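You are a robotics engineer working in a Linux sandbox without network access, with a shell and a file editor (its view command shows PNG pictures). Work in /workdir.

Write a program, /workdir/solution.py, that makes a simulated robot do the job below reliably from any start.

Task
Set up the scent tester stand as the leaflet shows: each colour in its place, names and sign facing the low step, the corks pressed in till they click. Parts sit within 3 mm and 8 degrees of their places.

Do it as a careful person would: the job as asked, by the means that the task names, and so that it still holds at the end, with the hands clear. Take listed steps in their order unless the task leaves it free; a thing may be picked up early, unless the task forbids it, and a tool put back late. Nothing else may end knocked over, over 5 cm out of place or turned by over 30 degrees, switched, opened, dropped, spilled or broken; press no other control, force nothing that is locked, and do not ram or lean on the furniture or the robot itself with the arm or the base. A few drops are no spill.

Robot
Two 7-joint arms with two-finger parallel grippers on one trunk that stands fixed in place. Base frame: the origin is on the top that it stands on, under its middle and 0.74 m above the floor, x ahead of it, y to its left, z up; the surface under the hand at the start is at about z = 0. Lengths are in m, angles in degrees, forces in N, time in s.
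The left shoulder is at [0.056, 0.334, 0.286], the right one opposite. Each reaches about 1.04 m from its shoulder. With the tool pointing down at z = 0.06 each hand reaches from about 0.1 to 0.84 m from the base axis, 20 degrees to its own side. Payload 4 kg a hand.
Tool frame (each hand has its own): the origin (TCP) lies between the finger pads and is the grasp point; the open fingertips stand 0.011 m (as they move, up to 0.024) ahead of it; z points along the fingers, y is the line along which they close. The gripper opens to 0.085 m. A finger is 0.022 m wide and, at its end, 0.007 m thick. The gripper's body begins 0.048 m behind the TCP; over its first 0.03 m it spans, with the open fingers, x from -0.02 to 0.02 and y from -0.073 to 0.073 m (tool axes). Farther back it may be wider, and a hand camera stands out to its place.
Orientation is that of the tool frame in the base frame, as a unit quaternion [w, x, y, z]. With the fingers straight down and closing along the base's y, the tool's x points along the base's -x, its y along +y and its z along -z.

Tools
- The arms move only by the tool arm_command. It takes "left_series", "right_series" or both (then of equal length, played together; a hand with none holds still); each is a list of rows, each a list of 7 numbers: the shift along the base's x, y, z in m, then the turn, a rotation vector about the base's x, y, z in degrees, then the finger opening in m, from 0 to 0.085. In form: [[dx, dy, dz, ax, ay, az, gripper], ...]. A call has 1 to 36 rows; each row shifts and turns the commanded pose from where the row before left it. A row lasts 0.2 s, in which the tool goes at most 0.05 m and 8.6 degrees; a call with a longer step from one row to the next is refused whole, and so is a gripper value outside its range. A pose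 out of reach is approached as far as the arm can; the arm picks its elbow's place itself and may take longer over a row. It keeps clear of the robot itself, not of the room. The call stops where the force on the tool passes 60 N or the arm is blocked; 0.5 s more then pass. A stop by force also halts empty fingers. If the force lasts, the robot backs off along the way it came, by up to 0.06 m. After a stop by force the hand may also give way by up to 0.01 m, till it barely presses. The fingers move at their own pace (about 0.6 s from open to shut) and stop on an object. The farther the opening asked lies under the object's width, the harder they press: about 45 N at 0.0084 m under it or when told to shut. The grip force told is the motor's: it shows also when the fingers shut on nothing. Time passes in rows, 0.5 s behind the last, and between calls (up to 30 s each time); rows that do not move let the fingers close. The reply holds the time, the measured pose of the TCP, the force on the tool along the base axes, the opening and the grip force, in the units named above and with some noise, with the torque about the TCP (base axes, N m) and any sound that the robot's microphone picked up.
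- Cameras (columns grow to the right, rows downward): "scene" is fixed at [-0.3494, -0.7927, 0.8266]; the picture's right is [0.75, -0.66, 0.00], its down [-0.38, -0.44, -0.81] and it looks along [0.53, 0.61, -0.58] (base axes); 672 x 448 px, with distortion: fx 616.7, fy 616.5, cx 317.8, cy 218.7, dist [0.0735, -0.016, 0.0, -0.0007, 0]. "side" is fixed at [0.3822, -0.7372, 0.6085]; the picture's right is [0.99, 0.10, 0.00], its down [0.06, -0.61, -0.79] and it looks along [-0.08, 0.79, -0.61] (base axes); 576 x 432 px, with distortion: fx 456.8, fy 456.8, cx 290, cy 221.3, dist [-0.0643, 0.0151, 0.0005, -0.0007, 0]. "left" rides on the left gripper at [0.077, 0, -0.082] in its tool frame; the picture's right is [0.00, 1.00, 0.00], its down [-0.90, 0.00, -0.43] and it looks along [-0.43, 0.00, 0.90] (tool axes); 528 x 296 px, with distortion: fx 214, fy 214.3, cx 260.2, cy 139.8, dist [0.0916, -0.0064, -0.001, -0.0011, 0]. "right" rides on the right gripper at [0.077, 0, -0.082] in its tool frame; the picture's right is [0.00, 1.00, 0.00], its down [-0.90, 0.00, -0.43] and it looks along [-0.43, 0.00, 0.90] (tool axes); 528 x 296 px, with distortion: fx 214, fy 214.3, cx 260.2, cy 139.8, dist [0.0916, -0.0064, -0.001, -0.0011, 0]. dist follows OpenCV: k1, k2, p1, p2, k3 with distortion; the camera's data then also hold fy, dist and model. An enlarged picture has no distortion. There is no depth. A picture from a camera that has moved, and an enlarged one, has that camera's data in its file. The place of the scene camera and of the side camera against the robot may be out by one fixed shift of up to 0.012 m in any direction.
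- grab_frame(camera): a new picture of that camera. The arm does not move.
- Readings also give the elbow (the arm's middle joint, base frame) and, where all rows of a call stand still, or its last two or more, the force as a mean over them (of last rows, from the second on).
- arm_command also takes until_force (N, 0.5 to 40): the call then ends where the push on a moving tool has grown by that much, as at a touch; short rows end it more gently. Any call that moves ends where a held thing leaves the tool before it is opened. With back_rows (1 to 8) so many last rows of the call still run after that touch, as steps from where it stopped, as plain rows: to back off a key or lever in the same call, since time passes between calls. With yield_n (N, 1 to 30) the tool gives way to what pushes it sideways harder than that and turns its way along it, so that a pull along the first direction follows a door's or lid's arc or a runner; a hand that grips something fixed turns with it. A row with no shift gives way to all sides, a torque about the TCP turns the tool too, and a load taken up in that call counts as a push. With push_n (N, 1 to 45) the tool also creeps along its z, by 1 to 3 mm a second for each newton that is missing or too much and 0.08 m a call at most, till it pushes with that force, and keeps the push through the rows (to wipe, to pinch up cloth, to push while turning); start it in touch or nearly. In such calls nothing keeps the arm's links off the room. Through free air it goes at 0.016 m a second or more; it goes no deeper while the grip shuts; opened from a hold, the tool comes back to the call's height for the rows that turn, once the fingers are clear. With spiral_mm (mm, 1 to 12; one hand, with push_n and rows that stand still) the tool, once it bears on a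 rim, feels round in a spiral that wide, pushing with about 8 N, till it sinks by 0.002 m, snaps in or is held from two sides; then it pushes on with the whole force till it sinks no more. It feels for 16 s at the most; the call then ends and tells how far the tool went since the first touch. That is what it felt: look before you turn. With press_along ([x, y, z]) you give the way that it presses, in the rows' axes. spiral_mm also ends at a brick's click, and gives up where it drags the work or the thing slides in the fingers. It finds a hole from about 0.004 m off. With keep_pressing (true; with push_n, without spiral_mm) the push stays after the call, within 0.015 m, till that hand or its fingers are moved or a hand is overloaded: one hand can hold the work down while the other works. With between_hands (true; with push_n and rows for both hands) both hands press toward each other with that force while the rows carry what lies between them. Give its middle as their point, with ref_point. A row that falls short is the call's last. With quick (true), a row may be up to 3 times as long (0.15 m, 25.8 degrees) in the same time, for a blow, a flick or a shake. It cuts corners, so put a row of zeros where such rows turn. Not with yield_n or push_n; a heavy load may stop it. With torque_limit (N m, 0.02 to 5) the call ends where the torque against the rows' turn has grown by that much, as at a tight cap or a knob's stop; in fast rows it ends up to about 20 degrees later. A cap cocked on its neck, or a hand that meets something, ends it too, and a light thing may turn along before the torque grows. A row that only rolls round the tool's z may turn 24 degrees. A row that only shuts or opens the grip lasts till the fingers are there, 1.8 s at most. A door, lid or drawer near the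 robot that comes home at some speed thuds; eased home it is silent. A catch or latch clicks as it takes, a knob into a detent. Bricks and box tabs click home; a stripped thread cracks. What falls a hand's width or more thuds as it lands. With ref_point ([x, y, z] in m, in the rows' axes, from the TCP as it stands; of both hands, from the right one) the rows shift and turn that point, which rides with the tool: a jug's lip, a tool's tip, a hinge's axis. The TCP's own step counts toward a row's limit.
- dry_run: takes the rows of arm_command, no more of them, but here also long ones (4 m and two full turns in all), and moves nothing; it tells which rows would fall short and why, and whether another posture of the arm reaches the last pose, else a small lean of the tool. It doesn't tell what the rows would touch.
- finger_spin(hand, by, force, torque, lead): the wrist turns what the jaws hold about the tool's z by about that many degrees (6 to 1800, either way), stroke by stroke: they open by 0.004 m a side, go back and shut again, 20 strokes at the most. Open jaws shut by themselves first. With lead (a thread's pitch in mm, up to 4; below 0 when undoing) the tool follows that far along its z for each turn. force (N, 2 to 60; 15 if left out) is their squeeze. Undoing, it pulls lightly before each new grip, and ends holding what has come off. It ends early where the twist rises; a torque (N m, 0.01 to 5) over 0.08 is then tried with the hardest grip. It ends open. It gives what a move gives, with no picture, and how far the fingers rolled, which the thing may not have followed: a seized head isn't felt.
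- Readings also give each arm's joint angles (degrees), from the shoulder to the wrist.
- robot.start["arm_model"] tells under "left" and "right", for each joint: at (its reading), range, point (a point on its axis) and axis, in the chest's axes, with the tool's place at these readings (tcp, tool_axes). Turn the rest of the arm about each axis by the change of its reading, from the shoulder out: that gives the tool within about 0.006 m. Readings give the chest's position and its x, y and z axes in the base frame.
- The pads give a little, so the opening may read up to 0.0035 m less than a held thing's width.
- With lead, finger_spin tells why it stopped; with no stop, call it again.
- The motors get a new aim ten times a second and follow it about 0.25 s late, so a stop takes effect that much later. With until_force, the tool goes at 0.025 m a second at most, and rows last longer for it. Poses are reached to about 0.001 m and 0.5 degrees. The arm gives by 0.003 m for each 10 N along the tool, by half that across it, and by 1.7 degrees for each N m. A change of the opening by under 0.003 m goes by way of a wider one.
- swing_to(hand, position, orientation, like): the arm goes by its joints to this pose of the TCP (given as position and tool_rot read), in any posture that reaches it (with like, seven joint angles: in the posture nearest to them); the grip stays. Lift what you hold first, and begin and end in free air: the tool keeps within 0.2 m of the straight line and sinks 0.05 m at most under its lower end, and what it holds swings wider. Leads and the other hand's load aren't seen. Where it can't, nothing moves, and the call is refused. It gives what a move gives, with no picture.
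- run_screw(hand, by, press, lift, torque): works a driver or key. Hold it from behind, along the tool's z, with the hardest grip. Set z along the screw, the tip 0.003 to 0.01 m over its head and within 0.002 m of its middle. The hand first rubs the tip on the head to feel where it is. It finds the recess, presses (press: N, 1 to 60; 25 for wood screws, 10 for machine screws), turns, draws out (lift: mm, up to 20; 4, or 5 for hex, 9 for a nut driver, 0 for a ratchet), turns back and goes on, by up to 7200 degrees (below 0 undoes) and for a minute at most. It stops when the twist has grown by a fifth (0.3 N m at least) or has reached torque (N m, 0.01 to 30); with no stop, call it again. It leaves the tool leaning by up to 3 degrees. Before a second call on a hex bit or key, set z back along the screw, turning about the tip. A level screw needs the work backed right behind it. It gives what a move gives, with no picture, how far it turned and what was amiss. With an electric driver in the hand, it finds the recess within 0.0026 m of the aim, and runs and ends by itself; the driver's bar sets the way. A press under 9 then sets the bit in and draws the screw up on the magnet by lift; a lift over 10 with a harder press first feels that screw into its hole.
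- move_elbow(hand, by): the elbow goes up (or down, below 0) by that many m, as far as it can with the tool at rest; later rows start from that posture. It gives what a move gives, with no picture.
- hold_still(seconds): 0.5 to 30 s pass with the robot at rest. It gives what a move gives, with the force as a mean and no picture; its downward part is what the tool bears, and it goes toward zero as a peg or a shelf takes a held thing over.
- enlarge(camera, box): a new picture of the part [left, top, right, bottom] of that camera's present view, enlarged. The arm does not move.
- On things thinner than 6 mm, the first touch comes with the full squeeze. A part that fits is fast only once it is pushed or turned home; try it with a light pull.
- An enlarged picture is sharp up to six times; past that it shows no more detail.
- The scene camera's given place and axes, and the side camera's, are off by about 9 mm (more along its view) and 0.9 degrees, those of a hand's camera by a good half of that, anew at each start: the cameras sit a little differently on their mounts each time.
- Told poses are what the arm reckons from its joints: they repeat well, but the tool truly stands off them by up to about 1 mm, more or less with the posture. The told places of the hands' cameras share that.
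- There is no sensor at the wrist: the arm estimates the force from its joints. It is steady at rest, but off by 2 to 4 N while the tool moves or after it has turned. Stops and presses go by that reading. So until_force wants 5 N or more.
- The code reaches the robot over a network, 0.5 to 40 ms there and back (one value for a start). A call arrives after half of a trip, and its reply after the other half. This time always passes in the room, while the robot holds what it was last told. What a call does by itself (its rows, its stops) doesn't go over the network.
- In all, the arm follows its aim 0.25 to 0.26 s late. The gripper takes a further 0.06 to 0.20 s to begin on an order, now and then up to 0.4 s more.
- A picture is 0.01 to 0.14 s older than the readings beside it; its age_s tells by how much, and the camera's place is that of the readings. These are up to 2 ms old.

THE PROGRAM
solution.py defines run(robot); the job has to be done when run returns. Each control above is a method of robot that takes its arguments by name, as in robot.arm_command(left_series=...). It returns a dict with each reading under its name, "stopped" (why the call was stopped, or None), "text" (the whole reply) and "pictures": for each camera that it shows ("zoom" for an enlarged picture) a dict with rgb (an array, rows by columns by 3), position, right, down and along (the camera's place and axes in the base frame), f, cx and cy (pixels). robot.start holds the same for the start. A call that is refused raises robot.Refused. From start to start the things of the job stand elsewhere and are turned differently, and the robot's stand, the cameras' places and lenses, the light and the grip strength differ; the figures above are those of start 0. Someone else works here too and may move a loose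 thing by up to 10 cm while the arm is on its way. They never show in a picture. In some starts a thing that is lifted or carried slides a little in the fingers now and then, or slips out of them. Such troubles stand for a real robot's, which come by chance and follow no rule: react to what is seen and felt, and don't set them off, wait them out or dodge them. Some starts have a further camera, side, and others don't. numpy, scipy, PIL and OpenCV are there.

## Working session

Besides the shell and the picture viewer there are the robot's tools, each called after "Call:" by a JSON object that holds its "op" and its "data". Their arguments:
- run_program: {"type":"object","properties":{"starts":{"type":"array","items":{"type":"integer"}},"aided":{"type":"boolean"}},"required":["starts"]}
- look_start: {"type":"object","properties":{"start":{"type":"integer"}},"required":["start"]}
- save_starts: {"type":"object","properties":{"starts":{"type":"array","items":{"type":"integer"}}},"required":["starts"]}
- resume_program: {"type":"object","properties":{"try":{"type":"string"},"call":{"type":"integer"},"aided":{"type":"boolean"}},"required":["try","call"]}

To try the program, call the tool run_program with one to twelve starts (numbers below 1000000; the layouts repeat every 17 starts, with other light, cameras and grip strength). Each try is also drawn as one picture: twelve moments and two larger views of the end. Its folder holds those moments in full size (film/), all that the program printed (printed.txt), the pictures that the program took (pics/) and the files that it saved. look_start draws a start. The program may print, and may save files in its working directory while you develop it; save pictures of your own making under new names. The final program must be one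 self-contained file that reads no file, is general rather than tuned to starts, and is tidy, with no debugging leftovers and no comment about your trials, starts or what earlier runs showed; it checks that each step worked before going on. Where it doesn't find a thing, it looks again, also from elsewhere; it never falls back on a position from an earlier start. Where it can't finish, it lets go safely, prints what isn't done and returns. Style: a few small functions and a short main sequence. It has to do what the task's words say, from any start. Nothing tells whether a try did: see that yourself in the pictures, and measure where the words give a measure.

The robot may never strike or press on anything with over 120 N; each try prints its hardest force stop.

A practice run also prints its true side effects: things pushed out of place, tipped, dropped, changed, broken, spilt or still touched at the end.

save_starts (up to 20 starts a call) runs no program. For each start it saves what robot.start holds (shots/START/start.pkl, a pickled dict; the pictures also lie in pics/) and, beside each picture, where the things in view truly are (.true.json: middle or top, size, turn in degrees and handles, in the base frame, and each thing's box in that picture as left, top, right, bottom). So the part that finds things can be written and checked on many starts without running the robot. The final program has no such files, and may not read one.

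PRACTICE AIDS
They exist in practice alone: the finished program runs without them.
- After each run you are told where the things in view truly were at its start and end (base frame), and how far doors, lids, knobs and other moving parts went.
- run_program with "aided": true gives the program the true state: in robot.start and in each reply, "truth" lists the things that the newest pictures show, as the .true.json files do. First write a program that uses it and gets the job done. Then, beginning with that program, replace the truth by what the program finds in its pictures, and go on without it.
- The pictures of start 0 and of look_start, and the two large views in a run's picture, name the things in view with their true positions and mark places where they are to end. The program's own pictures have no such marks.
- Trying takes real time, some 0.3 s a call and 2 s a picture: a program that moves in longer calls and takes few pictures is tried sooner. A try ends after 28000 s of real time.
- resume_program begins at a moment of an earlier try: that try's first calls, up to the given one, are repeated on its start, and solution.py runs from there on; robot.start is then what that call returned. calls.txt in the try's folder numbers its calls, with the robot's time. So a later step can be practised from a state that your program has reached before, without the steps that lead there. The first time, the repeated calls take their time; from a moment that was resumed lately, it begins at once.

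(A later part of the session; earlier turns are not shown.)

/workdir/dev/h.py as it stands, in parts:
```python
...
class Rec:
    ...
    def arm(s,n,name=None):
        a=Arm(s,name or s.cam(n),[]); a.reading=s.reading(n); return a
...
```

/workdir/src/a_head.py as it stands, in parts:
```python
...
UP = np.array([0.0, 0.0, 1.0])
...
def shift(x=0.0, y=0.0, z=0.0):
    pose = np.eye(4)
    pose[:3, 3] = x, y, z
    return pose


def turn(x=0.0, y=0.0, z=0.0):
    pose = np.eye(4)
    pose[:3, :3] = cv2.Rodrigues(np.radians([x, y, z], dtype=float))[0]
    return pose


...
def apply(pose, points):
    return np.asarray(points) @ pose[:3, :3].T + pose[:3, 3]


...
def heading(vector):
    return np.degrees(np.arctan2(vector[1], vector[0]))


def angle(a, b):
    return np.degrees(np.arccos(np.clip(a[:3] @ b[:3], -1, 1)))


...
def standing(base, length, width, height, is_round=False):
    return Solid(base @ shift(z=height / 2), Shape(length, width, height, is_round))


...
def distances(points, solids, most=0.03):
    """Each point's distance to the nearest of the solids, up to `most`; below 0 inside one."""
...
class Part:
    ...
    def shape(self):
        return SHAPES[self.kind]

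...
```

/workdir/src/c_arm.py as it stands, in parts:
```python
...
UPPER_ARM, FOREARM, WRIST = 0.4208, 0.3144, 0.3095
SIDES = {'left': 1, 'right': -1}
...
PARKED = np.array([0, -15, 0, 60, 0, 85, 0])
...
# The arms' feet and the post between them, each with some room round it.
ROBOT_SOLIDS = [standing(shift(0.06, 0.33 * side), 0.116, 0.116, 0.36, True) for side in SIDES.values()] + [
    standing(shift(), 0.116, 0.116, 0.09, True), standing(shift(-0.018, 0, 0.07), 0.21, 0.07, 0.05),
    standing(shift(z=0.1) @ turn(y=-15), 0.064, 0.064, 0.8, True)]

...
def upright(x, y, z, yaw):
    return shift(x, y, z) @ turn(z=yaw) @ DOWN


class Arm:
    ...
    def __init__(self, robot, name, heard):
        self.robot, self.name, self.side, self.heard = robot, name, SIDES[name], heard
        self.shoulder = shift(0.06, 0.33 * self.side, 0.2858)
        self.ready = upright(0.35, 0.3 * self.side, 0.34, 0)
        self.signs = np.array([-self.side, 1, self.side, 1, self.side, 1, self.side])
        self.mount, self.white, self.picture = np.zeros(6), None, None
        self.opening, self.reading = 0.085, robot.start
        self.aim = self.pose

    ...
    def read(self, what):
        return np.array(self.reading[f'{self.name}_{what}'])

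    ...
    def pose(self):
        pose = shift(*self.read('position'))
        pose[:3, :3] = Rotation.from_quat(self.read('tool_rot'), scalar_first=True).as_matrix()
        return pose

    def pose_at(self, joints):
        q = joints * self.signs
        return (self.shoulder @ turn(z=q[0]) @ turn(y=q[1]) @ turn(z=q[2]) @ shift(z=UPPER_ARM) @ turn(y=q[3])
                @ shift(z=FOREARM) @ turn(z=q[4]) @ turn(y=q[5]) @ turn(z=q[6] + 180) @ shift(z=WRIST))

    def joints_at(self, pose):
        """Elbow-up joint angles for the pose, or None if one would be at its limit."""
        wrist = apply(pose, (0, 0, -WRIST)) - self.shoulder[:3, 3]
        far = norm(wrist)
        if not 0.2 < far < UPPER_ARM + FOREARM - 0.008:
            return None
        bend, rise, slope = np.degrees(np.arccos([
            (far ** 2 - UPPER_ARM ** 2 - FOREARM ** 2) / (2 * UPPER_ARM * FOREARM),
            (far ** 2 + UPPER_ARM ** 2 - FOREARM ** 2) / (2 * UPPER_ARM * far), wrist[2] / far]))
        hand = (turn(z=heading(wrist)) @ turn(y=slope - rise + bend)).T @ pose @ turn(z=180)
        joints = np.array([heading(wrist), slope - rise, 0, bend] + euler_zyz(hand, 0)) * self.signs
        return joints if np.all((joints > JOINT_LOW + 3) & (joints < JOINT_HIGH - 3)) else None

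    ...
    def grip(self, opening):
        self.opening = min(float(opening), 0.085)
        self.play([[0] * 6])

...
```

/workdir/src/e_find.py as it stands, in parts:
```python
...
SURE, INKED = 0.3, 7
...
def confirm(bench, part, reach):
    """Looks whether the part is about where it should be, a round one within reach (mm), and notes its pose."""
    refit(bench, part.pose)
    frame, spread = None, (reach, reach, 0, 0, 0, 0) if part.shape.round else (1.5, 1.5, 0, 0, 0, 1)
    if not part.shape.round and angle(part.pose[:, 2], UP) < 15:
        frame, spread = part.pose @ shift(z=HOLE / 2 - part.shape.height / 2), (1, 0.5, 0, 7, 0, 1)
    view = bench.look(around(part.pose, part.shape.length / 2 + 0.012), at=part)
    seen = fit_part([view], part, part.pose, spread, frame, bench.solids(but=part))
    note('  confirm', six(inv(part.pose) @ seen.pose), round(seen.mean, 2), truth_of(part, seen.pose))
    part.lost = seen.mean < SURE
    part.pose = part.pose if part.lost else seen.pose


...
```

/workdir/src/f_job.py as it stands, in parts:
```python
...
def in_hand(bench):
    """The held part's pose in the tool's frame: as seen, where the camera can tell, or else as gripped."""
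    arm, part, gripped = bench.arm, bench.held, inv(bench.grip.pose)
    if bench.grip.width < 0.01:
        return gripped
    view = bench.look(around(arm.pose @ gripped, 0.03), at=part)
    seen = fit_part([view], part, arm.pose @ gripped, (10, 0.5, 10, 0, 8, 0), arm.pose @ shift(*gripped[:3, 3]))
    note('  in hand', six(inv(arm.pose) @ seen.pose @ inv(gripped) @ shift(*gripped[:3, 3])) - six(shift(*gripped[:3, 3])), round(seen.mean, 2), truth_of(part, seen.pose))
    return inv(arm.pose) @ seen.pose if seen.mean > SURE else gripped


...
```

```bash
cd /workdir; for s in 0 1 9 11 13 16; do echo ---- $s; grep -v "MOVED\|refit\|colours\|rough\|close\|inks" runs/014_start$s/log.txt | sed -n '/== plaque red/,/== jar red/p' | sed "s/; the commanded pose.*got//; s/  */ /g" | cut -c1-170 | head -42; done
```

```text
---- 0
55 == plaque red
55 plan right 3.1 grip [ -0. -0. 29.09 0. 180. 0. ] w 0.005 tilt 0 goal seat
61 confirm [ 0.43 0.45 -0. 0.76 -0. -0.23] 0.73 | T [-0. -0.2 -0. ] tilt 1/0 yaw -106/-106.0
66 DROP 0.6 [325.2 181.2 149.9 124.19 124.19 26.3 ]
67 #67 arm_com r t=135.3 p=[0.3252, 0.1816, 0.1501] F=[-1.0, -0.2, -0.4] w=0.0853 g=0.0 {'heard': 'thud'}
68 TROUBLE the fingers are empty ([0.269, 0.275, 0.003], -141.0, 90)
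100 settled [ 268.89 275.47 2.5 -36.67 105.07 -105.07] | T [-0.1 0.5 -0.5] tilt 90/90 yaw -142/-141.0
100 plan right 32.3 grip [ 0. -21.77 12.27 -100.84 100.84 41.77] w 0.044 tilt 45 goal seat
107 confirm [ 0.31 0. 0.4 -0. -0.2 -0. ] 0.83 | T [-0.1 -0. -0.5] tilt 90/90 yaw -141/-141.0
118 in hand [-0.81 0.33 0.47 0. -0.63 0. ] 0.78 | T [ 2.3 -0.4 0.3] tilt 1/1 yaw -90/-90.0
120 stop 9.9 []
121 #121 arm_com r {'push_n': 10, 'spiral_mm': 2.5, 'press_along': [0, 0, -1]} t=288.1 p=[0.3265, 0.1219, 0.0691] F=[0.1, -0.8, -0.8] w=0.044 g=44.7 STOP stopped in row 3
121 spiral [2.2 0.2 3.8] []
143 settled [346.89 123.44 53.7 0. 0. -90.01] | T [-0.1 -0.6 0.7] tilt 0/0 yaw -90/-90.0
143 == plaque blue
143 plan left 5.9 grip [ -0. -0. 29.09 0. 180. 0. ] w 0.005 tilt 0 goal seat
149 confirm [ 0.25 0.16 -0. 1.73 -0. 0.41] 0.69 | T [ 0.2 -0.1 -0. ] tilt 2/0 yaw -105/-106.0
154 DROP 0.6 [373.9 168.6 150.2 123.56 124.62 7.38]
156 TROUBLE the fingers are empty ([0.349, 0.192, 0.003], -113.0, 90)
186 settled [349.45 191.94 2.5 56.89 -85.78 -85.78] unread | T [ 0.5 -0.1 -0.5] tilt 90/90 yaw -113/-113.0
186 plan right 86.1 grip [ 5. 21.63 -0. 0. 127.28 -127.28] w 0.034 tilt 0 goal [220. 280. 2.5 90. 0. 0. ]
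193 confirm [ 0.94 0. 0.39 -0. 0.09 -0. ] 0.72 | T [-0.3 -0.8 -0.5] tilt 90/90 yaw -113/-113.0
201 in hand [-2.26 -0.54 3.63 0. -2.64 0. ] 0.73 | T [ 3.3 -0.7 -4.4] tilt 90/90 yaw 0/0.0
203 stop -2.8 []
222 settled [217.39 281.47 2.5 90. 0. 0. ] unread | T [-0.6 0.5 -0.5] tilt 90/90 yaw 0/0.0
222 plan right 29.9 grip [ -0. 20.08 20.76 107.28 107.28 -33.83] w 0.044 tilt 55 goal seat
230 confirm [ 0.35 0. 1.14 -0. 0.07 -0. ] 0.82 | T [-0.3 -0.7 -0.5] tilt 90/90 yaw 0/0.0
243 in hand [-5.7 -0.23 7.45 0. 11.57 0. ] 0.53 | T [-6.1 -0.6 -0.8] tilt 12/3 yaw -89/-89.0
245 stop 3.8 []
246 #246 arm_com r {'push_n': 10, 'spiral_mm': 2.5, 'press_along': [0, 0, -1]} t=612.8 p=[0.3844, 0.0611, 0.0698] F=[0.5, 0.2, -0.1] w=0.0 g=36.2 STOP stopped in row 3 (r
246 TROUBLE the fingers are empty ([0.346, 0.061, 0.053], -90.0, 7)
248 #248 arm_com r {'until_force': 15} t=617.8 p=[0.4393, 0.0608, 0.1222] F=[0.1, 0.7, 0.7] w=0.0555 g=0.0 {'right hand out of reach, approached as far as the arm can': '
249 travel room -0.0251 -0.0385 2
274 settled [346.74 60.12 53.61 8.87 -8.61 -88.99] | T [ 0.7 -0.9 0.6] tilt 11/7 yaw -89/-90.0
274 plan right 4.8 grip [ -0. -0. 29.09 0. 180. 0. ] w 0.005 tilt 11 goal seat
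280 confirm [-0.04 -1.29 0. -4.34 -0.03 -0.39] 0.62 | T [-0.7 -1.2 0.4] tilt 7/7 yaw -90/-90.0
290 stop 0.6 []
296 confirm [-0.1 0.02 0. -0.4 -0. 0.22] 0.66 | T [ 0.3 -1.2 0. ] tilt 0/0 yaw -90/-90.0
296 == plaque black
296 plan right 2.2 grip [ -0. -0. 29.09 0. 180. 0. ] w 0.005 tilt 0 goal seat
302 confirm [ 0.61 0.28 -0. 0.07 0.01 -0.16] 0.63 | T [ 0.3 -0.5 -0. ] tilt 0/0 yaw -106/-106.0
307 #307 swing_t r t=759.5 p=[0.2955, 0.178, 0.1197] F=[0.0, -0.3, -0.3] w=0.0 g=35.7 STOP stopped (right hand): the held thing left the tool; the commanded pose is now t
---- 1
55 == plaque red
55 plan right 3.1 grip [ -0. -0. 29.09 0. 180. 0. ] w 0.005 tilt 0 goal seat
61 confirm [ 0.37 -0.06 0. -0.48 0. 0.63] 0.74 | T [-0.1 -0. 0. ] tilt 0/0 yaw -99/-100.0
66 DROP 0.0 [300.4 277.2 112.1 133.68 113.65 4.92]
68 TROUBLE the fingers are empty ([0.3, 0.261, 0.033], -96.0, 0)
100 settled [299.26 261.15 33.31 -0. 0. -95.49] | T [-0.7 0.2 0.3] tilt 0/0 yaw -95/-96.0
100 plan left 0.2 grip [ -0. -0. 23.09 0. 180. 0. ] w 0.005 tilt 0 goal seat
106 confirm [ 0.37 0.28 -0. -0.03 0. 0.19] 0.82 | T [-0.7 -0.1 0.3] tilt 0/0 yaw -96/-96.0
116 stop 0.6 []
122 confirm [ 0.57 0.22 0. -0.6 0. 0.09] 0.73 | T [-0.6 0.6 0. ] tilt 1/0 yaw -92/-92.0
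122 == plaque blue
122 plan left 5.9 grip [ -0. -0. 29.09 0. 180. 0. ] w 0.005 tilt 0 goal seat
129 confirm [ 0.28 -0.32 0. -0.31 0. 0.61] 0.57 | T [-0.2 0.2 0. ] tilt 0/0 yaw -100/-100.0
134 DROP 0.6 [ 350.2 186.2 149.9 -125.65 -121.27 -12.44]
135 #135 arm_com l t=283.6 p=[0.3502, 0.1861, 0.1498] F=[0.2, 0.3, -1.1] w=0.0853 g=0.1 {'heard': 'thud'}
136 TROUBLE the fingers are empty ([0.355, 0.193, 0.017], -95.0, 0)
165 settled [354.92 192.85 17. -0. 0. -94.09] | T [-0.1 -0.2 0. ] tilt 0/0 yaw -94/-95.0
165 plan left 0.2 grip [ -0. -0. 23.09 0. 180. 0. ] w 0.005 tilt 0 goal seat
169 confirm [ 0.31 0.01 -0. -0.11 -0. -0.41] 0.55 | T [-0.1 -0.5 -0. ] tilt 0/0 yaw -95/-95.0
180 stop -0.2 []
186 confirm [-0.55 -0.31 0. -0.69 0. 0.37] 0.51 | T [-0.5 0.8 0. ] tilt 1/0 yaw -92/-92.0
186 == plaque black
186 plan left 6.7 grip [ -2.72 -0. 30.85 0. 168. 0. ] w 0.005 tilt 12 goal seat
193 confirm [ 1.25 -0.08 -0. -1.15 -0. 0.01] 0.7 | T [-0.6 0.2 -0. ] tilt 1/0 yaw -100/-100.0
198 DROP 1.0 [278.9 116.3 119.7 123.98 120.17 -6.23]
200 TROUBLE the fingers are empty ([0.298, 0.128, 0.025], -98.0, 90)
228 settled [297.83 128.5 24.85 -65.29 75.16 -75.16] | T [-0.2 0.5 -0.2] tilt 90/90 yaw -98/-98.0
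228 plan right 46.8 grip [ 0. -21.77 19.77 -100.84 100.84 41.77] w 0.044 tilt 45 goal seat
238 confirm [ 0.13 0. -1.52 0. 0.1 -0. ] 0.12 | T [-1.7 0.4 -0.2] tilt 90/90 yaw -98/-98.0
268 settled [297.85 128.41 24.94 -65.31 75.14 -75.14] | T [-0.1 0.4 -0.1] tilt 90/90 yaw -98/-98.0
268 plan right 46.1 grip [ 0. -21.77 19.77 -100.84 100.84 41.77] w 0.044 tilt 45 goal seat
278 confirm [ 0.24 0. -1.62 0. -0.16 -0. ] 0.18 | T [-1.8 0. -0.1] tilt 90/90 yaw -98/-98.0
308 settled [297.88 128.52 25.1 -65.28 75.17 -75.17] | T [-0.1 0.5 0.1] tilt 90/90 yaw -98/-98.0
308 plan right 45.9 grip [ 0. -21.77 19.77 -100.84 100.84 41.77] w 0.044 tilt 45 goal seat
318 confirm [ 0.89 0. -1.53 -0. -0.25 -0. ] 0.2 | T [-1.5 0.3 0.1] tilt 90/90 yaw -98/-98.0
348 settled [297.84 128.42 25.11 -65.24 75.23 -75.23] | T [-0.2 0.4 0.1] tilt 90/90 yaw -98/-98.0
348 plan right 44.3 grip [ 0. -21.77 19.77 -100.84 100.84 41.77] w 0.044 tilt 45 goal seat
358 confirm [ 0.18 0. -1.42 0. -0.13 -0. ] 0.14 | T [-1.6 0.3 0.1] tilt 90/90 yaw -98/-98.0
388 settled [297.76 128.55 24.91 -65.27 75.19 -75.19] | T [-0.2 0.5 -0.1] tilt 90/90 yaw -98/-98.0
388 plan right 44.4 grip [ 0. -21.77 19.77 -100.84 100.84 41.77] w 0.044 tilt 45 goal seat
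398 confirm [ 0.26 0. -1.38 -0. -0.1 -0. ] 0.22 | T [-1.7 0.4 -0.1] tilt 90/90 yaw -98/-98.0
428 settled [297.91 128.43 24.66 -65.3 75.14 -75.14] | T [-0.1 0.4 -0.3] tilt 90/90 yaw -98/-98.0
---- 9
55 == plaque red
55 plan right 2.4 grip [ 0. 0. 29.09 180. 0. 0. ] w 0.005 tilt 0 goal seat
61 confirm [-1.89 -0.08 -0. 0.28 -0. -0.28] 0.81 | T [ 0.1 0.4 -0. ] tilt 0/0 yaw -59/-59.0
66 DROP 0.0 [ 367.2 237.3 112.7 -153.1 87.13 -7.94]
68 TROUBLE the fingers are empty ([0.34, 0.221, 0.003], -15.0, 90)
99 settled [339.68 221.2 2.5 -89.45 11.63 -11.63] | T [-0.3 0.2 -0.5] tilt 90/90 yaw -15/-15.0
99 TROUBLE no hand can get at it ([0.34, 0.221, 0.003], -15.0, 90)
127 settled [339.76 221.28 2.5 -89.46 11.52 -11.52] | T [-0.2 0.3 -0.5] tilt 90/90 yaw -15/-15.0
127 TROUBLE no hand can get at it ([0.34, 0.221, 0.003], -15.0, 90)
155 settled [339.58 221.22 2.5 -89.46 11.6 -11.6 ] | T [-0.4 0.2 -0.5] tilt 90/90 yaw -15/-15.0
155 TROUBLE no hand can get at it ([0.34, 0.221, 0.003], -15.0, 90)
183 settled [339.6 220.95 2.5 -89.47 11.5 -11.5 ] | T [-0.4 -0.1 -0.5] tilt 90/90 yaw -15/-15.0
183 TROUBLE no hand can get at it ([0.34, 0.221, 0.003], -15.0, 90)
211 settled [339.79 221.25 2.5 -89.46 11.55 -11.55] | T [-0.2 0.2 -0.5] tilt 90/90 yaw -15/-15.0
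211 TROUBLE no hand can get at it ([0.34, 0.221, 0.003], -15.0, 90)
239 settled [339.52 221.12 2.5 -89.47 11.39 -11.39] | T [-0.5 0.1 -0.5] tilt 90/90 yaw -15/-15.0
239 TROUBLE no hand can get at it ([0.34, 0.221, 0.003], -15.0, 90)
267 settled [339.69 220.97 2.5 -89.47 11.48 -11.48] | T [-0.3 -0. -0.5] tilt 90/90 yaw -15/-15.0
267 TROUBLE no hand can get at it ([0.34, 0.221, 0.003], -15.0, 90)
295 settled [339.55 221.23 2.5 -89.45 11.67 -11.67] | T [-0.4 0.2 -0.5] tilt 90/90 yaw -15/-15.0
295 TROUBLE no hand can get at it ([0.34, 0.221, 0.003], -15.0, 90)
323 settled [339.55 220.96 2.5 -89.48 11.31 -11.31] | T [-0.5 -0. -0.5] tilt 90/90 yaw -14/-15.0
323 TROUBLE no hand can get at it ([0.34, 0.221, 0.003], -15.0, 90)
351 settled [339.84 221.14 2.5 -89.46 11.57 -11.57] | T [-0.2 0.1 -0.5] tilt 90/90 yaw -15/-15.0
351 TROUBLE no hand can get at it ([0.34, 0.221, 0.003], -15.0, 90)
379 settled [339.46 221.21 2.5 -89.47 11.41 -11.41] | T [-0.5 0.2 -0.5] tilt 90/90 yaw -15/-15.0
379 TROUBLE no hand can get at it ([0.34, 0.221, 0.003], -15.0, 90)
407 settled [339.59 220.94 2.5 -89.45 11.69 -11.69] | T [-0.4 -0.1 -0.5] tilt 90/90 yaw -15/-15.0
407 TROUBLE no hand can get at it ([0.34, 0.221, 0.003], -15.0, 90)
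435 settled [339.68 221.16 2.5 -89.46 11.53 -11.53] | T [-0.3 0.2 -0.5] tilt 90/90 yaw -15/-15.0
435 TROUBLE no hand can get at it ([0.34, 0.221, 0.003], -15.0, 90)
---- 11
55 == plaque red
55 plan right 2.5 grip [ 0. 0. 29.09 180. 0. 0. ] w 0.005 tilt 0 goal seat
61 confirm [-1.86 -0.16 0. -0.16 -0. -0.66] 0.78 | T [-0.7 0.4 0. ] tilt 0/0 yaw -82/-81.0
66 DROP 0.6 [ 283.5 29.1 150. -174.06 1.22 13.81]
68 TROUBLE the fingers are empty ([0.209, 0.035, 0.022], 74.0, 90)
96 settled [208.31 34.62 22. -4.11 -89.93 -4.11] | T [-0.7 -0.4 0. ] tilt 90/90 yaw -94/74.0
96 plan right 94.1 grip [ 18.13 22.63 0. -41.77 -100.84 100.84] w 0.034 tilt 45 goal [180. 240. 2.5 90. 0. 0. ]
100 confirm [ 0. -1.1 -0.81 -1.73 -0. -0. ] 0.8 | T [ 0. -1.5 0. ] tilt 90/90 yaw -96/74.0
109 in hand [-0.09 0.2 -1.11 0. -2.62 -0. ] 0.53 | T [ 0.4 0.3 -0.4] tilt 90/89 yaw 0/0.0
111 stop 0.8 []
130 settled [179.12 240.54 2.5 90. 0.02 0.02] unread | T [ 0.1 0.5 -0.5] tilt 90/90 yaw 0/0.0
130 plan right 26.2 grip [ -0. 21.77 19.77 100.84 100.84 -41.77] w 0.044 tilt 45 goal seat
138 confirm [-0.04 0. 0.69 -0. 0.01 -0. ] 0.82 | T [ 0.1 -0.2 -0.5] tilt 90/90 yaw 0/0.0
150 in hand [-2.24 -0.29 2.81 0. 4.23 0. ] 0.75 | T [-0.2 -5. -0.2] tilt 4/0 yaw -1/-1.0
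152 stop 9.8 []
153 #153 arm_com r {'push_n': 10, 'spiral_mm': 2.5, 'press_along': [0, 0, -1]} t=394.0 p=[0.2837, -0.0206, 0.0733] F=[-1.7, 0.1, 0.7] w=0.044 g=38.8 STOP stopped in row 3
153 spiral [0.5 2.8 2.1] []
171 settled [281.78 -50.27 53.58 -0. 0. -0.72] | T [ 0.8 -0.3 0.6] tilt 0/0 yaw -1/-1.0
171 == plaque blue
171 plan right 6.1 grip [ -0. -0. 29.09 0. 180. 0. ] w 0.005 tilt 0 goal seat
177 confirm [ 0.34 -0.05 -0. 0.41 -0. -0.03] 0.67 | T [ 0.2 -1.3 -0. ] tilt 0/0 yaw -81/-81.0
182 DROP 0.0 [ 353.9 223.2 112.4 -111.22 -130.1 -1.89]
184 TROUBLE the fingers are empty ([0.345, 0.251, 0.033], -75.0, 0)
215 settled [345.59 250.82 33.49 0. -0. -74.64] | T [ 0.6 -0.2 0.5] tilt 0/0 yaw -75/-75.0
215 plan left 6.6 grip [ 0. 0. 29.09 180. 0. 0. ] w 0.005 tilt 0 goal seat
221 confirm [ 0.39 -0.53 -0. 0.18 -0. -0.18] 0.78 | T [ 0.5 -0.1 0.5] tilt 0/0 yaw -75/-75.0
231 stop 1.1 []
237 confirm [-0.44 -0.31 -0. 0.33 -0. -0.04] 0.78 | T [-0.1 0.1 -0. ] tilt 0/0 yaw -1/-1.0
237 == plaque black
237 plan left 2.6 grip [ 0. 0. 29.09 180. 0. 0. ] w 0.005 tilt 0 goal seat
243 confirm [-0.46 0.11 0. 0.32 -0. -0.13] 0.73 | T [0.6 0.9 0. ] tilt 0/0 yaw -81/-81.0
248 DROP 0.6 [308.6 11.5 135.3 175.35 -1.59 16.21]
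250 TROUBLE the fingers are empty ([0.349, 0.015, 0.049], -84.0, 90)
278 settled [349.27 15.04 48.8 -71.79 65.21 -65.21] | T [ 0.3 0. -0.2] tilt 90/90 yaw -84/-84.0
278 plan right 63.2 grip [ -0. -21.77 12.27 -100.84 -100.84 -41.77] w 0.044 tilt 45 goal [311.54 220.44 23. 0. 0. -81.14]
282 travel room 0.0018 0.0004 2
288 confirm [ 0.21 0. 0.41 -0. -0.19 0. ] 0.72 | T [ 1.1 -0.7 -0.2] tilt 90/90 yaw -84/-84.0
300 in hand [-6.79 -0.26 5.33 -0. 7.76 0. ] 0.46 | T [-0.2 -0.1 -7.5] tilt 8/0 yaw -81/-81.0
302 stop -6.2 []
323 settled [311.48 219.64 23.54 -0. 0. -81.12] | T [ 0.5 -0.4 0.5] tilt 0/0 yaw -81/-81.0
323 plan left 2.8 grip [ 0. 0. 23.09 180. 0. 0. ] w 0.005 tilt 0 goal seat
329 confirm [-0. -0.68 -0.01 0.67 0. -0.13] 0.72 | T [ 0.2 -0.3 0.5] tilt 1/0 yaw -81/-81.0
---- 13
55 == plaque red
55 plan right 2.7 grip [ -0. -0. 29.09 0. 180. 0. ] w 0.005 tilt 0 goal seat
61 confirm [ 0.61 0.37 0. 0.46 -0. 0.18] 0.8 | T [ 0.6 -0.3 0. ] tilt 0/0 yaw -89/-89.0
66 DROP 0.3 [345.6 169.8 141.3 124.26 125.69 -18.49]
67 #67 arm_com r t=134.0 p=[0.3452, 0.1701, 0.1412] F=[-0.3, 1.0, 0.5] w=0.0853 g=0.0 {'heard': 'thud'}
68 TROUBLE the fingers are empty ([0.321, 0.179, 0.003], -73.0, 90)
99 settled [320.78 179.06 2.5 76.54 -56.51 -56.51] unread | T [-0.2 0.1 -0.5] tilt 90/90 yaw -73/-73.0
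99 plan right 84.0 grip [ 5. 21.63 -0. 0. 127.28 -127.28] w 0.034 tilt 0 goal [220. 280. 2.5 90. 0. 0. ]
107 confirm [ 0.68 0. -0.02 -0. 0.09 0. ] 0.8 | T [ 0. -0.6 -0.5] tilt 90/90 yaw -73/-73.0
115 in hand [-2.53 -0.73 3.67 -0. -2.51 -0. ] 0.75 | T [ 2.9 -1.2 -4.4] tilt 90/90 yaw 0/0.0
117 stop -3.5 []
136 settled [216.99 281.49 2.5 90. 0.41 0.41] unread | T [-0. 0.5 -0.5] tilt 90/90 yaw 1/0.0
136 plan left 28.5 grip [ 0. 21.77 19.77 100.84 -100.84 41.77] w 0.044 tilt 45 goal seat
141 confirm [-0.15 0. 0.43 0. -0.11 0. ] 0.83 | T [-0.2 0.1 -0.5] tilt 90/90 yaw 0/0.0
152 in hand [-2.74 0.32 7.06 -0. 8.66 -0. ] 0.71 | T [ 4.2 1.1 -6.5] tilt 8/0 yaw 97/97.0
154 stop 3.1 []
155 #155 arm_com l {'push_n': 10, 'spiral_mm': 2.5, 'press_along': [0, 0, -1]} t=386.1 p=[0.3394, -0.0832, 0.0827] F=[-3.4, -3.0, 6.3] w=0.044 g=21.3 {'the left tool went
155 spiral [-0.1 0.7 -0.4] []
163 confirm [ 0.99 1.96 -0.15 -11.71 0.04 -0.11] -0.05 | T [-64.4 -6.1 27.9] tilt 12/90 yaw 97/82.0
189 settled [422.67 -74.94 25.04 -73.03 -63.09 63.09] | T [0.7 0.1 0. ] tilt 90/90 yaw 82/82.0
189 plan left 35.8 grip [ 0. -20.08 20.76 -107.28 107.28 33.83] w 0.044 tilt 55 goal seat
196 confirm [-0.03 0. 0.22 -0. 0.18 0. ] 0.74 | T [0.7 0.1 0. ] tilt 90/90 yaw 81/82.0
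200 #200 arm_com l t=521.0 p=[0.4016, -0.0724, 0.0931] F=[2.5, -0.4, -1.7] w=0.0 g=17.7 STOP stopped in row 10 (left hand): the held thing left the tool; the commanded po
200 TROUBLE the fingers are empty ([0.423, -0.076, 0.025], 80.0, 90)
228 settled [423.54 -75.82 24.86 -73.64 -62.01 62.01] | T [ 0.5 0.2 -0.1] tilt 90/90 yaw 80/80.0
228 plan left 36.9 grip [ 0. -20.08 20.76 -107.28 107.28 33.83] w 0.044 tilt 55 goal seat
235 confirm [-0.2 0. 0.12 0. 0.13 0. ] 0.7 | T [ 0.4 0.3 -0.1] tilt 90/90 yaw 80/80.0
247 in hand [-0.53 -0.13 2.17 0. -2.78 0. ] 0.67 | T [ 0.2 0.1 -0.3] tilt 3/1 yaw 97/97.0
249 stop 0.0 []
255 confirm [-0.09 0.37 0.02 1.81 0.01 -0.23] 0.78 | T [-1. 0.3 0. ] tilt 2/0 yaw 97/97.0
255 == plaque blue
255 plan left 6.3 grip [ -0. -0. 29.09 0. 180. 0. ] w 0.005 tilt 0 goal seat
262 confirm [ 0.16 -0.17 -0. 0.31 -0. -0.05] 0.63 | T [-0.3 0. -0. ] tilt 0/0 yaw -89/-89.0
267 DROP 0.0 [372.2 356.6 112.7 126.18 127.08 0. ]
269 TROUBLE the fingers are empty ([0.372, 0.356, 0.033], -90.0, 0)
297 settled [372.56 355.88 32.9 0. 0. -89.6 ] | T [ 0.6 -0.1 -0.1] tilt 0/0 yaw -90/-90.0
297 plan left 1.1 grip [ -0. -0. 23.09 0. 180. 0. ] w 0.005 tilt 0 goal seat
303 confirm [-0.15 0.01 -0.01 0.02 -0. -0.22] 0.58 | T [ 0.8 0. -0.1] tilt 0/0 yaw -90/-90.0
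314 stop 0.5 []
320 confirm [-0.61 -0.05 -0.01 -0.19 -0. -0.15] 0.7 | T [ 0.7 -0.4 -0. ] tilt 0/0 yaw 97/98.0
320 == plaque black
320 plan left 2.6 grip [ -0. -0. 29.09 0. 180. 0. ] w 0.005 tilt 0 goal seat
---- 16
55 == plaque red
55 plan left 4.9 grip [ 0. 0. 29.09 180. 0. 0. ] w 0.005 tilt 0 goal seat
64 confirm [-1.59 0.05 0. 0.18 0. -0.1 ] 0.82 | T [-0.5 -0.1 0. ] tilt 0/0 yaw -92/-92.0
68 #68 arm_com l t=139.9 p=[0.353, 0.3782, 0.1009] F=[-1.1, 1.4, -0.1] w=0.0 g=35.0 STOP stopped in row 10 (left hand): the held thing left the tool; the commanded pose i
68 TROUBLE the fingers are empty ([0.353, 0.38, 0.028], -91.0, 15)
96 settled [354.85 379.06 28.19 14.49 8.25 -90.71] | T [ 1.9 -0.9 0.2] tilt 15/15 yaw -91/-91.0
96 plan left 3.3 grip [ -2.72 -0. 24.85 0. 168. 0. ] w 0.005 tilt 5 goal seat
102 confirm [ 1.18 -1.18 0.01 -3.83 -0.04 -0.07] 0.78 | T [ 1.2 -0.8 -0.2] tilt 14/15 yaw -91/-91.0
107 DROP 0.3 [ 333.9 335.3 140.4 -124.23 -122.14 -4.19]
108 #108 arm_com l t=251.1 p=[0.3338, 0.3354, 0.1403] F=[-0.6, -0.2, 0.1] w=0.0852 g=0.0 {'heard': 'thud'}
109 TROUBLE the fingers are empty ([0.307, 0.483, 0.003], 81.0, 90)
137 settled [307.1 483.43 2.5 64.46 -76.3 -76.3 ] unread | T [ 0.1 0.4 -0.5] tilt 90/90 yaw -100/81.0
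137 plan left 78.5 grip [ -0. 20.41 0. 69.28 -69.28 69.28] w 0.044 tilt 0 goal [140. 80. 2.5 69.28 69.28 69.28]
141 confirm [-0.15 0. -0.3 -0. 0.74 0. ] 0.76 | T [ 0.4 0.5 -0.5] tilt 90/90 yaw -99/81.0
150 in hand [-2.11 0.29 3.64 -0. -4.38 -0. ] 0.73 | T [-2.3 -0.7 -3.3] tilt 94/90 yaw 90/-89.0
152 stop -2.8 []
169 settled [142.77 80.45 2.5 69.02 69.69 69.69] unread | T [-0.2 -0.6 -0.5] tilt 90/90 yaw 91/-89.0
169 plan left 27.1 grip [ -0. 21.77 19.77 100.84 100.84 -41.77] w 0.044 tilt 45 goal seat
173 confirm [0.33 0. 0.74 0. 0.23 0. ] 0.81 | T [ 0.5 -0.2 -0.5] tilt 90/90 yaw 91/-89.0
184 in hand [-1.58 -0.26 4.72 0. 2.84 -0. ] 0.68 | T [-5.9 0.7 -1.4] tilt 3/180 yaw -92/88.0
186 stop 9.1 []
187 #187 arm_com l {'push_n': 10, 'spiral_mm': 2.5, 'press_along': [0, 0, -1]} t=483.7 p=[0.3604, 0.2284, 0.0824] F=[1.8, 3.7, 8.4] w=0.0441 g=42.4 {'the left tool went s
187 spiral [-1.3 2. 8.7] []
194 in hand [-3.09 -0.65 6.34 -0. 2.86 -0. ] 0.68 | T [-7.9 0.8 -1.7] tilt 3/180 yaw -91/89.0
196 stop 9.1 []
197 #197 arm_com l {'push_n': 10, 'spiral_mm': 4, 'press_along': [0, 0, -1]} t=510.2 p=[0.3648, 0.2258, 0.0824] F=[1.0, 2.2, 8.1] w=0.0441 g=42.9 {'the left tool went sin
197 spiral [ 0.8 -0.2 8.8] []
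198 TROUBLE it does not go in ([0.343, 0.227, 0.063], 88.0, 178)
204 in hand [-2.38 -0.62 5.38 -0. 2.92 -0. ] 0.5 | T [-1.9 -0.7 -6.3] tilt 93/89 yaw 91/-89.0
206 stop -5.8 []
235 settled [144.77 80.79 2.5 68.9 69.88 69.88] unread | T [-0.2 -0.2 -0.5] tilt 90/90 yaw 91/-89.0
235 plan left 35.1 grip [ -0. 21.77 19.77 100.84 100.84 -41.77] w 0.044 tilt 45 goal seat
239 confirm [ 0.64 0. 1.03 -0. 0.05 -0. ] 0.81 | T [ 0.8 0.4 -0.5] tilt 90/90 yaw 91/-89.0
242 TROUBLE the fingers are empty ([0.175, 0.013, 0.003], -89.0, 90)
271 settled [175.03 12.45 2.5 68.66 70.24 70.24] unread | T [ 0. -0.5 -0.5] tilt 90/90 yaw 91/-89.0
271 plan left 42.7 grip [ -0. 21.77 19.77 100.84 100.84 -41.77] w 0.044 tilt 45 goal seat
276 confirm [ 0.74 -0. 0.53 0. 0.08 0. ] 0.8 | T [ 0.6 0.2 -0.5] tilt 90/90 yaw 91/-89.0
287 in hand [-3.21 -0.69 6.51 -0. 2.83 -0. ] 0.67 | T [-7.3 0.4 -1.3] tilt 3/180 yaw -92/88.0
289 stop 9.0 []
290 #290 arm_com l {'push_n': 10, 'spiral_mm': 2.5, 'press_along': [0, 0, -1]} t=802.7 p=[0.3659, 0.2263, 0.0826] F=[0.8, 2.4, 6.7] w=0.0441 g=43.5 {'the left tool went s
290 spiral [1.7 0.3 8.9] []
297 in hand [-2.79 -0.69 5.99 -0. 2.89 -0. ] 0.68 | T [-7.5 0.7 -1.7] tilt 3/179 yaw -91/88.0
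```

```bash
cd /workdir; for d in runs/0*_*; do [ -f $d/log.txt ] && awk -v d=$d '/==/{h=$0} /left the tool/{print d, h, "|", $0}' $d/log.txt; done | sed 's/runs\///; s/STOP.*//; s/  */ /g' | cut -c1-150; ls runs | sed 's/_.*//' | uniq -c | tr '\n' ' '
```

```text
012_start15 163 == plaque purple | 176 #176 arm_com l {'until_force': 10} t=292.3 p=[0.2231, 0.2585, 0.0963] F=[-0.5, -0.7, 0.3] w=0.0 g=28.9 
012_start15 163 == plaque purple | 176 TROUBLE stopped in row 2 (left hand): the held thing left the tool; the commanded pose is now the measured one 
012_start15 291 == jar yellow | 302 #302 swing_t l t=495.8 p=[0.1889, -0.1068, 0.1278] F=[-1.9, -0.3, -0.4] w=0.0 g=28.8 
012_start15 291 == jar yellow | 302 TROUBLE stopped (left hand): the held thing left the tool; the commanded pose is now the measured one {'name': 'ye
012_start15 520 == cork purple | 534 #534 swing_t r t=846.5 p=[0.4125, -0.0704, 0.2922] F=[-0.5, 0.1, 1.0] w=0.0 g=28.3 
012_start15 520 == cork purple | 534 TROUBLE stopped (right hand): the held thing left the tool; the commanded pose is now the measured one 
012_start2 391 == cork yellow | 399 #399 arm_com l t=648.8 p=[0.3581, -0.1047, 0.0766] F=[-1.6, -1.0, 1.2] w=0.0 g=16.2 
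012_start2 391 == cork yellow | 399 TROUBLE stopped in row 9 (left hand): the held thing left the tool; the commanded pose is now the measured one 
012_start3 98 == plaque green | 107 #107 arm_com r t=196.6 p=[0.3078, 0.3366, 0.09] F=[0.5, 0.9, 0.9] w=0.0 g=23.0 
012_start3 98 == plaque green | 107 TROUBLE stopped in row 8 (right hand): the held thing left the tool; the commanded pose is now the measured one {'
012_start3 274 == jar green | 289 #289 swing_t l t=489.7 p=[0.3804, 0.0106, 0.1292] F=[1.1, 1.8, -0.6] w=0.0 g=20.6 
012_start3 274 == jar green | 289 TROUBLE stopped (left hand): the held thing left the tool; the commanded pose is now the measured one {'name': 'gree
012_start4 182 == jar red | 191 #191 arm_com l t=303.0 p=[0.2121, -0.0649, 0.1007] F=[0.4, 0.1, -0.3] w=0.0 g=16.1 
012_start4 182 == jar red | 191 TROUBLE stopped in row 10 (left hand): the held thing left the tool; the commanded pose is now the measured one {'name
012_start4 272 == jar yellow | 280 #280 arm_com l t=444.9 p=[0.1002, -0.1895, 0.0847] F=[-0.6, -1.9, 0.7] w=0.0 g=16.6 
012_start4 272 == jar yellow | 280 TROUBLE stopped in row 9 (left hand): the held thing left the tool; the commanded pose is now the measured one {'na
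012_start4 378 == cork red | 387 #387 arm_com r t=605.7 p=[0.4236, -0.2341, 0.0768] F=[0.8, 0.5, -2.0] w=0.0 g=16.7 
012_start4 378 == cork red | 387 TROUBLE stopped in row 9 (right hand): the held thing left the tool; the commanded pose is now the measured one 
013_start8 444 == cork black | 453 #453 swing_t r t=816.1 p=[0.3457, -0.0953, 0.1162] F=[2.0, 2.1, -4.4] w=0.0 g=30.1 
014_start0 143 == plaque blue | 246 #246 arm_com r {'push_n': 10, 'spiral_mm': 2.5, 'press_along': [0, 0, -1]} t=612.8 p=[0.3844, 0.0611, 0.0698] F=[0
014_start0 296 == plaque black | 307 #307 swing_t r t=759.5 p=[0.2955, 0.178, 0.1197] F=[0.0, -0.3, -0.3] w=0.0 g=35.7 
014_start13 55 == plaque red | 200 #200 arm_com l t=521.0 p=[0.4016, -0.0724, 0.0931] F=[2.5, -0.4, -1.7] w=0.0 g=17.7 
014_start16 55 == plaque red | 68 #68 arm_com l t=139.9 p=[0.353, 0.3782, 0.1009] F=[-1.1, 1.4, -0.1] w=0.0 g=35.0 
      1 002       1 003       1 004       3 005       1 006       1 007       1 008       8 009       1 010       1 011      10 012       4 013       6 014       4 015       1 016 
```

```bash
cd /workdir; cp -r src dev/src_v1; python3 - <<'E'
import re
def sub(f,a,b,n=1):
    s=open(f).read(); assert s.count(a)>=1,(f,a); open(f,'w').write(s.replace(a,b,n))
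# 1 links clear of the post and the parked arm
sub('src/c_arm.py',"""        self.ready = upright(0.35, 0.3 * self.side, 0.34, 0)
""","""        self.ready = upright(0.35, 0.3 * self.side, 0.34, 0)
        self.parked_other = standing(shift(y=-0.66 * self.side) @ self.shoulder @ turn(y=PARKED[1]), 0.09, 0.09, UPPER_ARM, True)
""")
sub('src/c_arm.py',"""        \"\"\"Elbow-up joint angles for the pose, or None if one would be at its limit.\"\"\"
""","""        \"\"\"Elbow-up joint angles for the pose; None if one would be at its limit or the forearm too near the robot.\"\"\"
""")
sub('src/c_arm.py',"""        hand = (turn(z=heading(wrist)) @ turn(y=slope - rise + bend)).T @ pose @ turn(z=180)
        joints =""","""        upper_arm = turn(z=heading(wrist)) @ turn(y=slope - rise)
        forearm = apply(self.shoulder, np.linspace(UPPER_ARM * upper_arm[:3, 2], wrist, 8))
        if wrist[0] < 0.05 and distances(forearm, [POST, self.parked_other], most=1).min() < 0.058:
            return None
        hand = (upper_arm @ turn(y=bend)).T @ pose @ turn(z=180)
        joints =""")
sub('src/c_arm.py',"""ROBOT_SOLIDS = [standing(shift(0.06, 0.33 * side), 0.116, 0.116, 0.36, True) for side in SIDES.values()] + [
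    standing(shift(), 0.116, 0.116, 0.09, True), standing(shift(-0.018, 0, 0.07), 0.21, 0.07, 0.05),
    standing(shift(z=0.1) @ turn(y=-15), 0.064, 0.064, 0.8, True)]""",
"""POST = standing(shift(z=0.1) @ turn(y=-15), 0.064, 0.064, 0.8, True)
ROBOT_SOLIDS = [standing(shift(0.06, 0.33 * side), 0.116, 0.116, 0.36, True) for side in SIDES.values()] + [
    POST, standing(shift(), 0.116, 0.116, 0.09, True), standing(shift(-0.018, 0, 0.07), 0.21, 0.07, 0.05)]""")
# 2 in hand only for round parts
sub('src/f_job.py',"    if bench.grip.width < 0.01:\n        return gripped","    if not part.shape.round:\n        return gripped")
# 3 confirm of lying plates
sub('src/e_find.py',"""    frame, spread = None, (reach, reach, 0, 0, 0, 0) if part.shape.round else (1.5, 1.5, 0, 0, 0, 1)
    if not part.shape.round and angle(part.pose[:, 2], UP) < 15:
""","""    frame, spread = None, (reach, reach, 0, 0, 0, 0) if part.shape.round else (1.5, 1.5, 0, 0, 0, 1)
    lies = not part.shape.round and angle(part.pose[:, 2], UP) > 15
    if not part.shape.round and not lies:
""")
sub('src/e_find.py',"""    part.lost = seen.mean < SURE
    part.pose = part.pose if part.lost else seen.pose
""","""    part.lost = seen.mean < (0 if lies else SURE)
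    part.pose = part.pose if seen.mean < SURE else seen.pose
""")
E
cat > /tmp/reach2.py <<'E'
exec(open('dev/h.py').read())
R=Rec('016_start1'); import collections; c=collections.Counter()
for l in R.log.splitlines():
    if 'REACH' in l:
        w=l.split(); arm=R.arm(1,w[2]); q=np.array(w[4:11],float)
        c[w[3], arm.joints_at(arm.pose_at(q)) is not None]+=1
print(c)
E
python3 /tmp/reach2.py; cat dev/plan_test.py; cat dev/cal.py
```

```text
Counter({('1', True): 86, ('0', False): 50, ('1', False): 4})
exec(open('/workdir/dev/h.py').read())
def bench_of(R):
    m=Mosaic(R.survey()); b=Bench(R); b.block.pose,b.rack.pose,b.leaflet.pose=R.block,R.rack,R.leaflet
    found=find_plates(m,R.rack)|find_round(m,b.solids())
    for kind, colour in SEATS:
        key = kind, 'tan' if kind == 'cork' else colour
        b.parts.append(Part(*key, found[key].pop(0)) if found.get(key) else Part(*key, MIDDLE, lost=True))
    b.arm=b.arms[1]
    return b
notes=[]
def note(*a): notes.append(a)
if __name__=='__main__':
  for run in sys.argv[1:]:
    R=Rec(run); b=bench_of(R); print('=====',run); sw=0
    for key in SEATS:
        seat=b.block.pose@SEATS[key]
        p=min([p for p in b.parts if not p.done and p.kind==key[0] and p.colour in (key[1],'tan')],key=lambda p:gap(p.pose,seat))
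        for k in range(4):
            t=time.time()
            try: pl=b.plan(p,seat)
            except Trouble as e: print(key,xyy(p.pose),e,'!!!!!!'); break
            sw+=pl.arm is not b.arm; b.arm=pl.arm
            if pl.cost>5 or time.time()-t>3: print(key,xyy(p.pose)[:2],*notes[-1],round(time.time()-t,1))
            p.pose=pl.goal
            if pl.goal is seat: break
        p.pose=seat; p.done=True
    print('switches',sw)
exec(open('dev/h.py').read())
os.makedirs('dev/cal',exist_ok=True)
for run in runs(*sys.argv[1:]):
    R=Rec(run); t0=time.time()
    R.mount={'left':np.zeros(6),'right':np.zeros(6)}; R.white={'left':None,'right':None}
    ps=R.pics()[:16]; block=None; out=[]
    ps=[n for n in ps if n<=57]
    for name in dict.fromkeys(R.cam(n) for n in ps):
        wide=[R.view(n) for n in ps if R.cam(n)==name and R.rec[n-1][0]=='grab_frame']
        R.white[name]=np.median([v.white for v in wide],axis=0)
        if block is None: block=Mosaic(wide).search(BLOCK_EDGES)
        views=[R.view(n) for n in ps if R.cam(n)==name and R.rec[n-1][0]=='enlarge']
        moved=lambda x: block@nudge([x[6],x[7],0,0,0,x[8]])
        x,share=fit(lambda x:[(v.remount(x[:6]),placed(moved(x),BLOCK_EDGES)) for v in views],np.array([4,4,4,.5,.5,.5,10,10,3]),[20,16,12,8,6,4,3,2,2])
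        R.mount[name]=x[:6]; block=moved(x); out.append((name[0],x[:6],round(share,2),xyy(block)[[0,1,3]],R.white[name].round()))
    views=R.survey(); m=Mosaic(views)
    rack,share=fit_pose(views,FULL_RACK_EDGES,m.search(FULL_RACK_EDGES),[3,3,0,0,0,2])
    leaf,s2=fit_pose(views,LEAFLET_EDGES,m.search(LEAFLET_LINES,range(-110,-69,2)),[20,5,0,0,0,2],[16,8,4,2,2])
    print(run,*out[0],'|',*out[1],'rack',round(share,2),'leaf',round(s2,2),round(time.time()-t0))
    pickle.dump((R.mount,R.white,block,rack,leaf),open(f'dev/cal/{run}.pkl','wb'))
```

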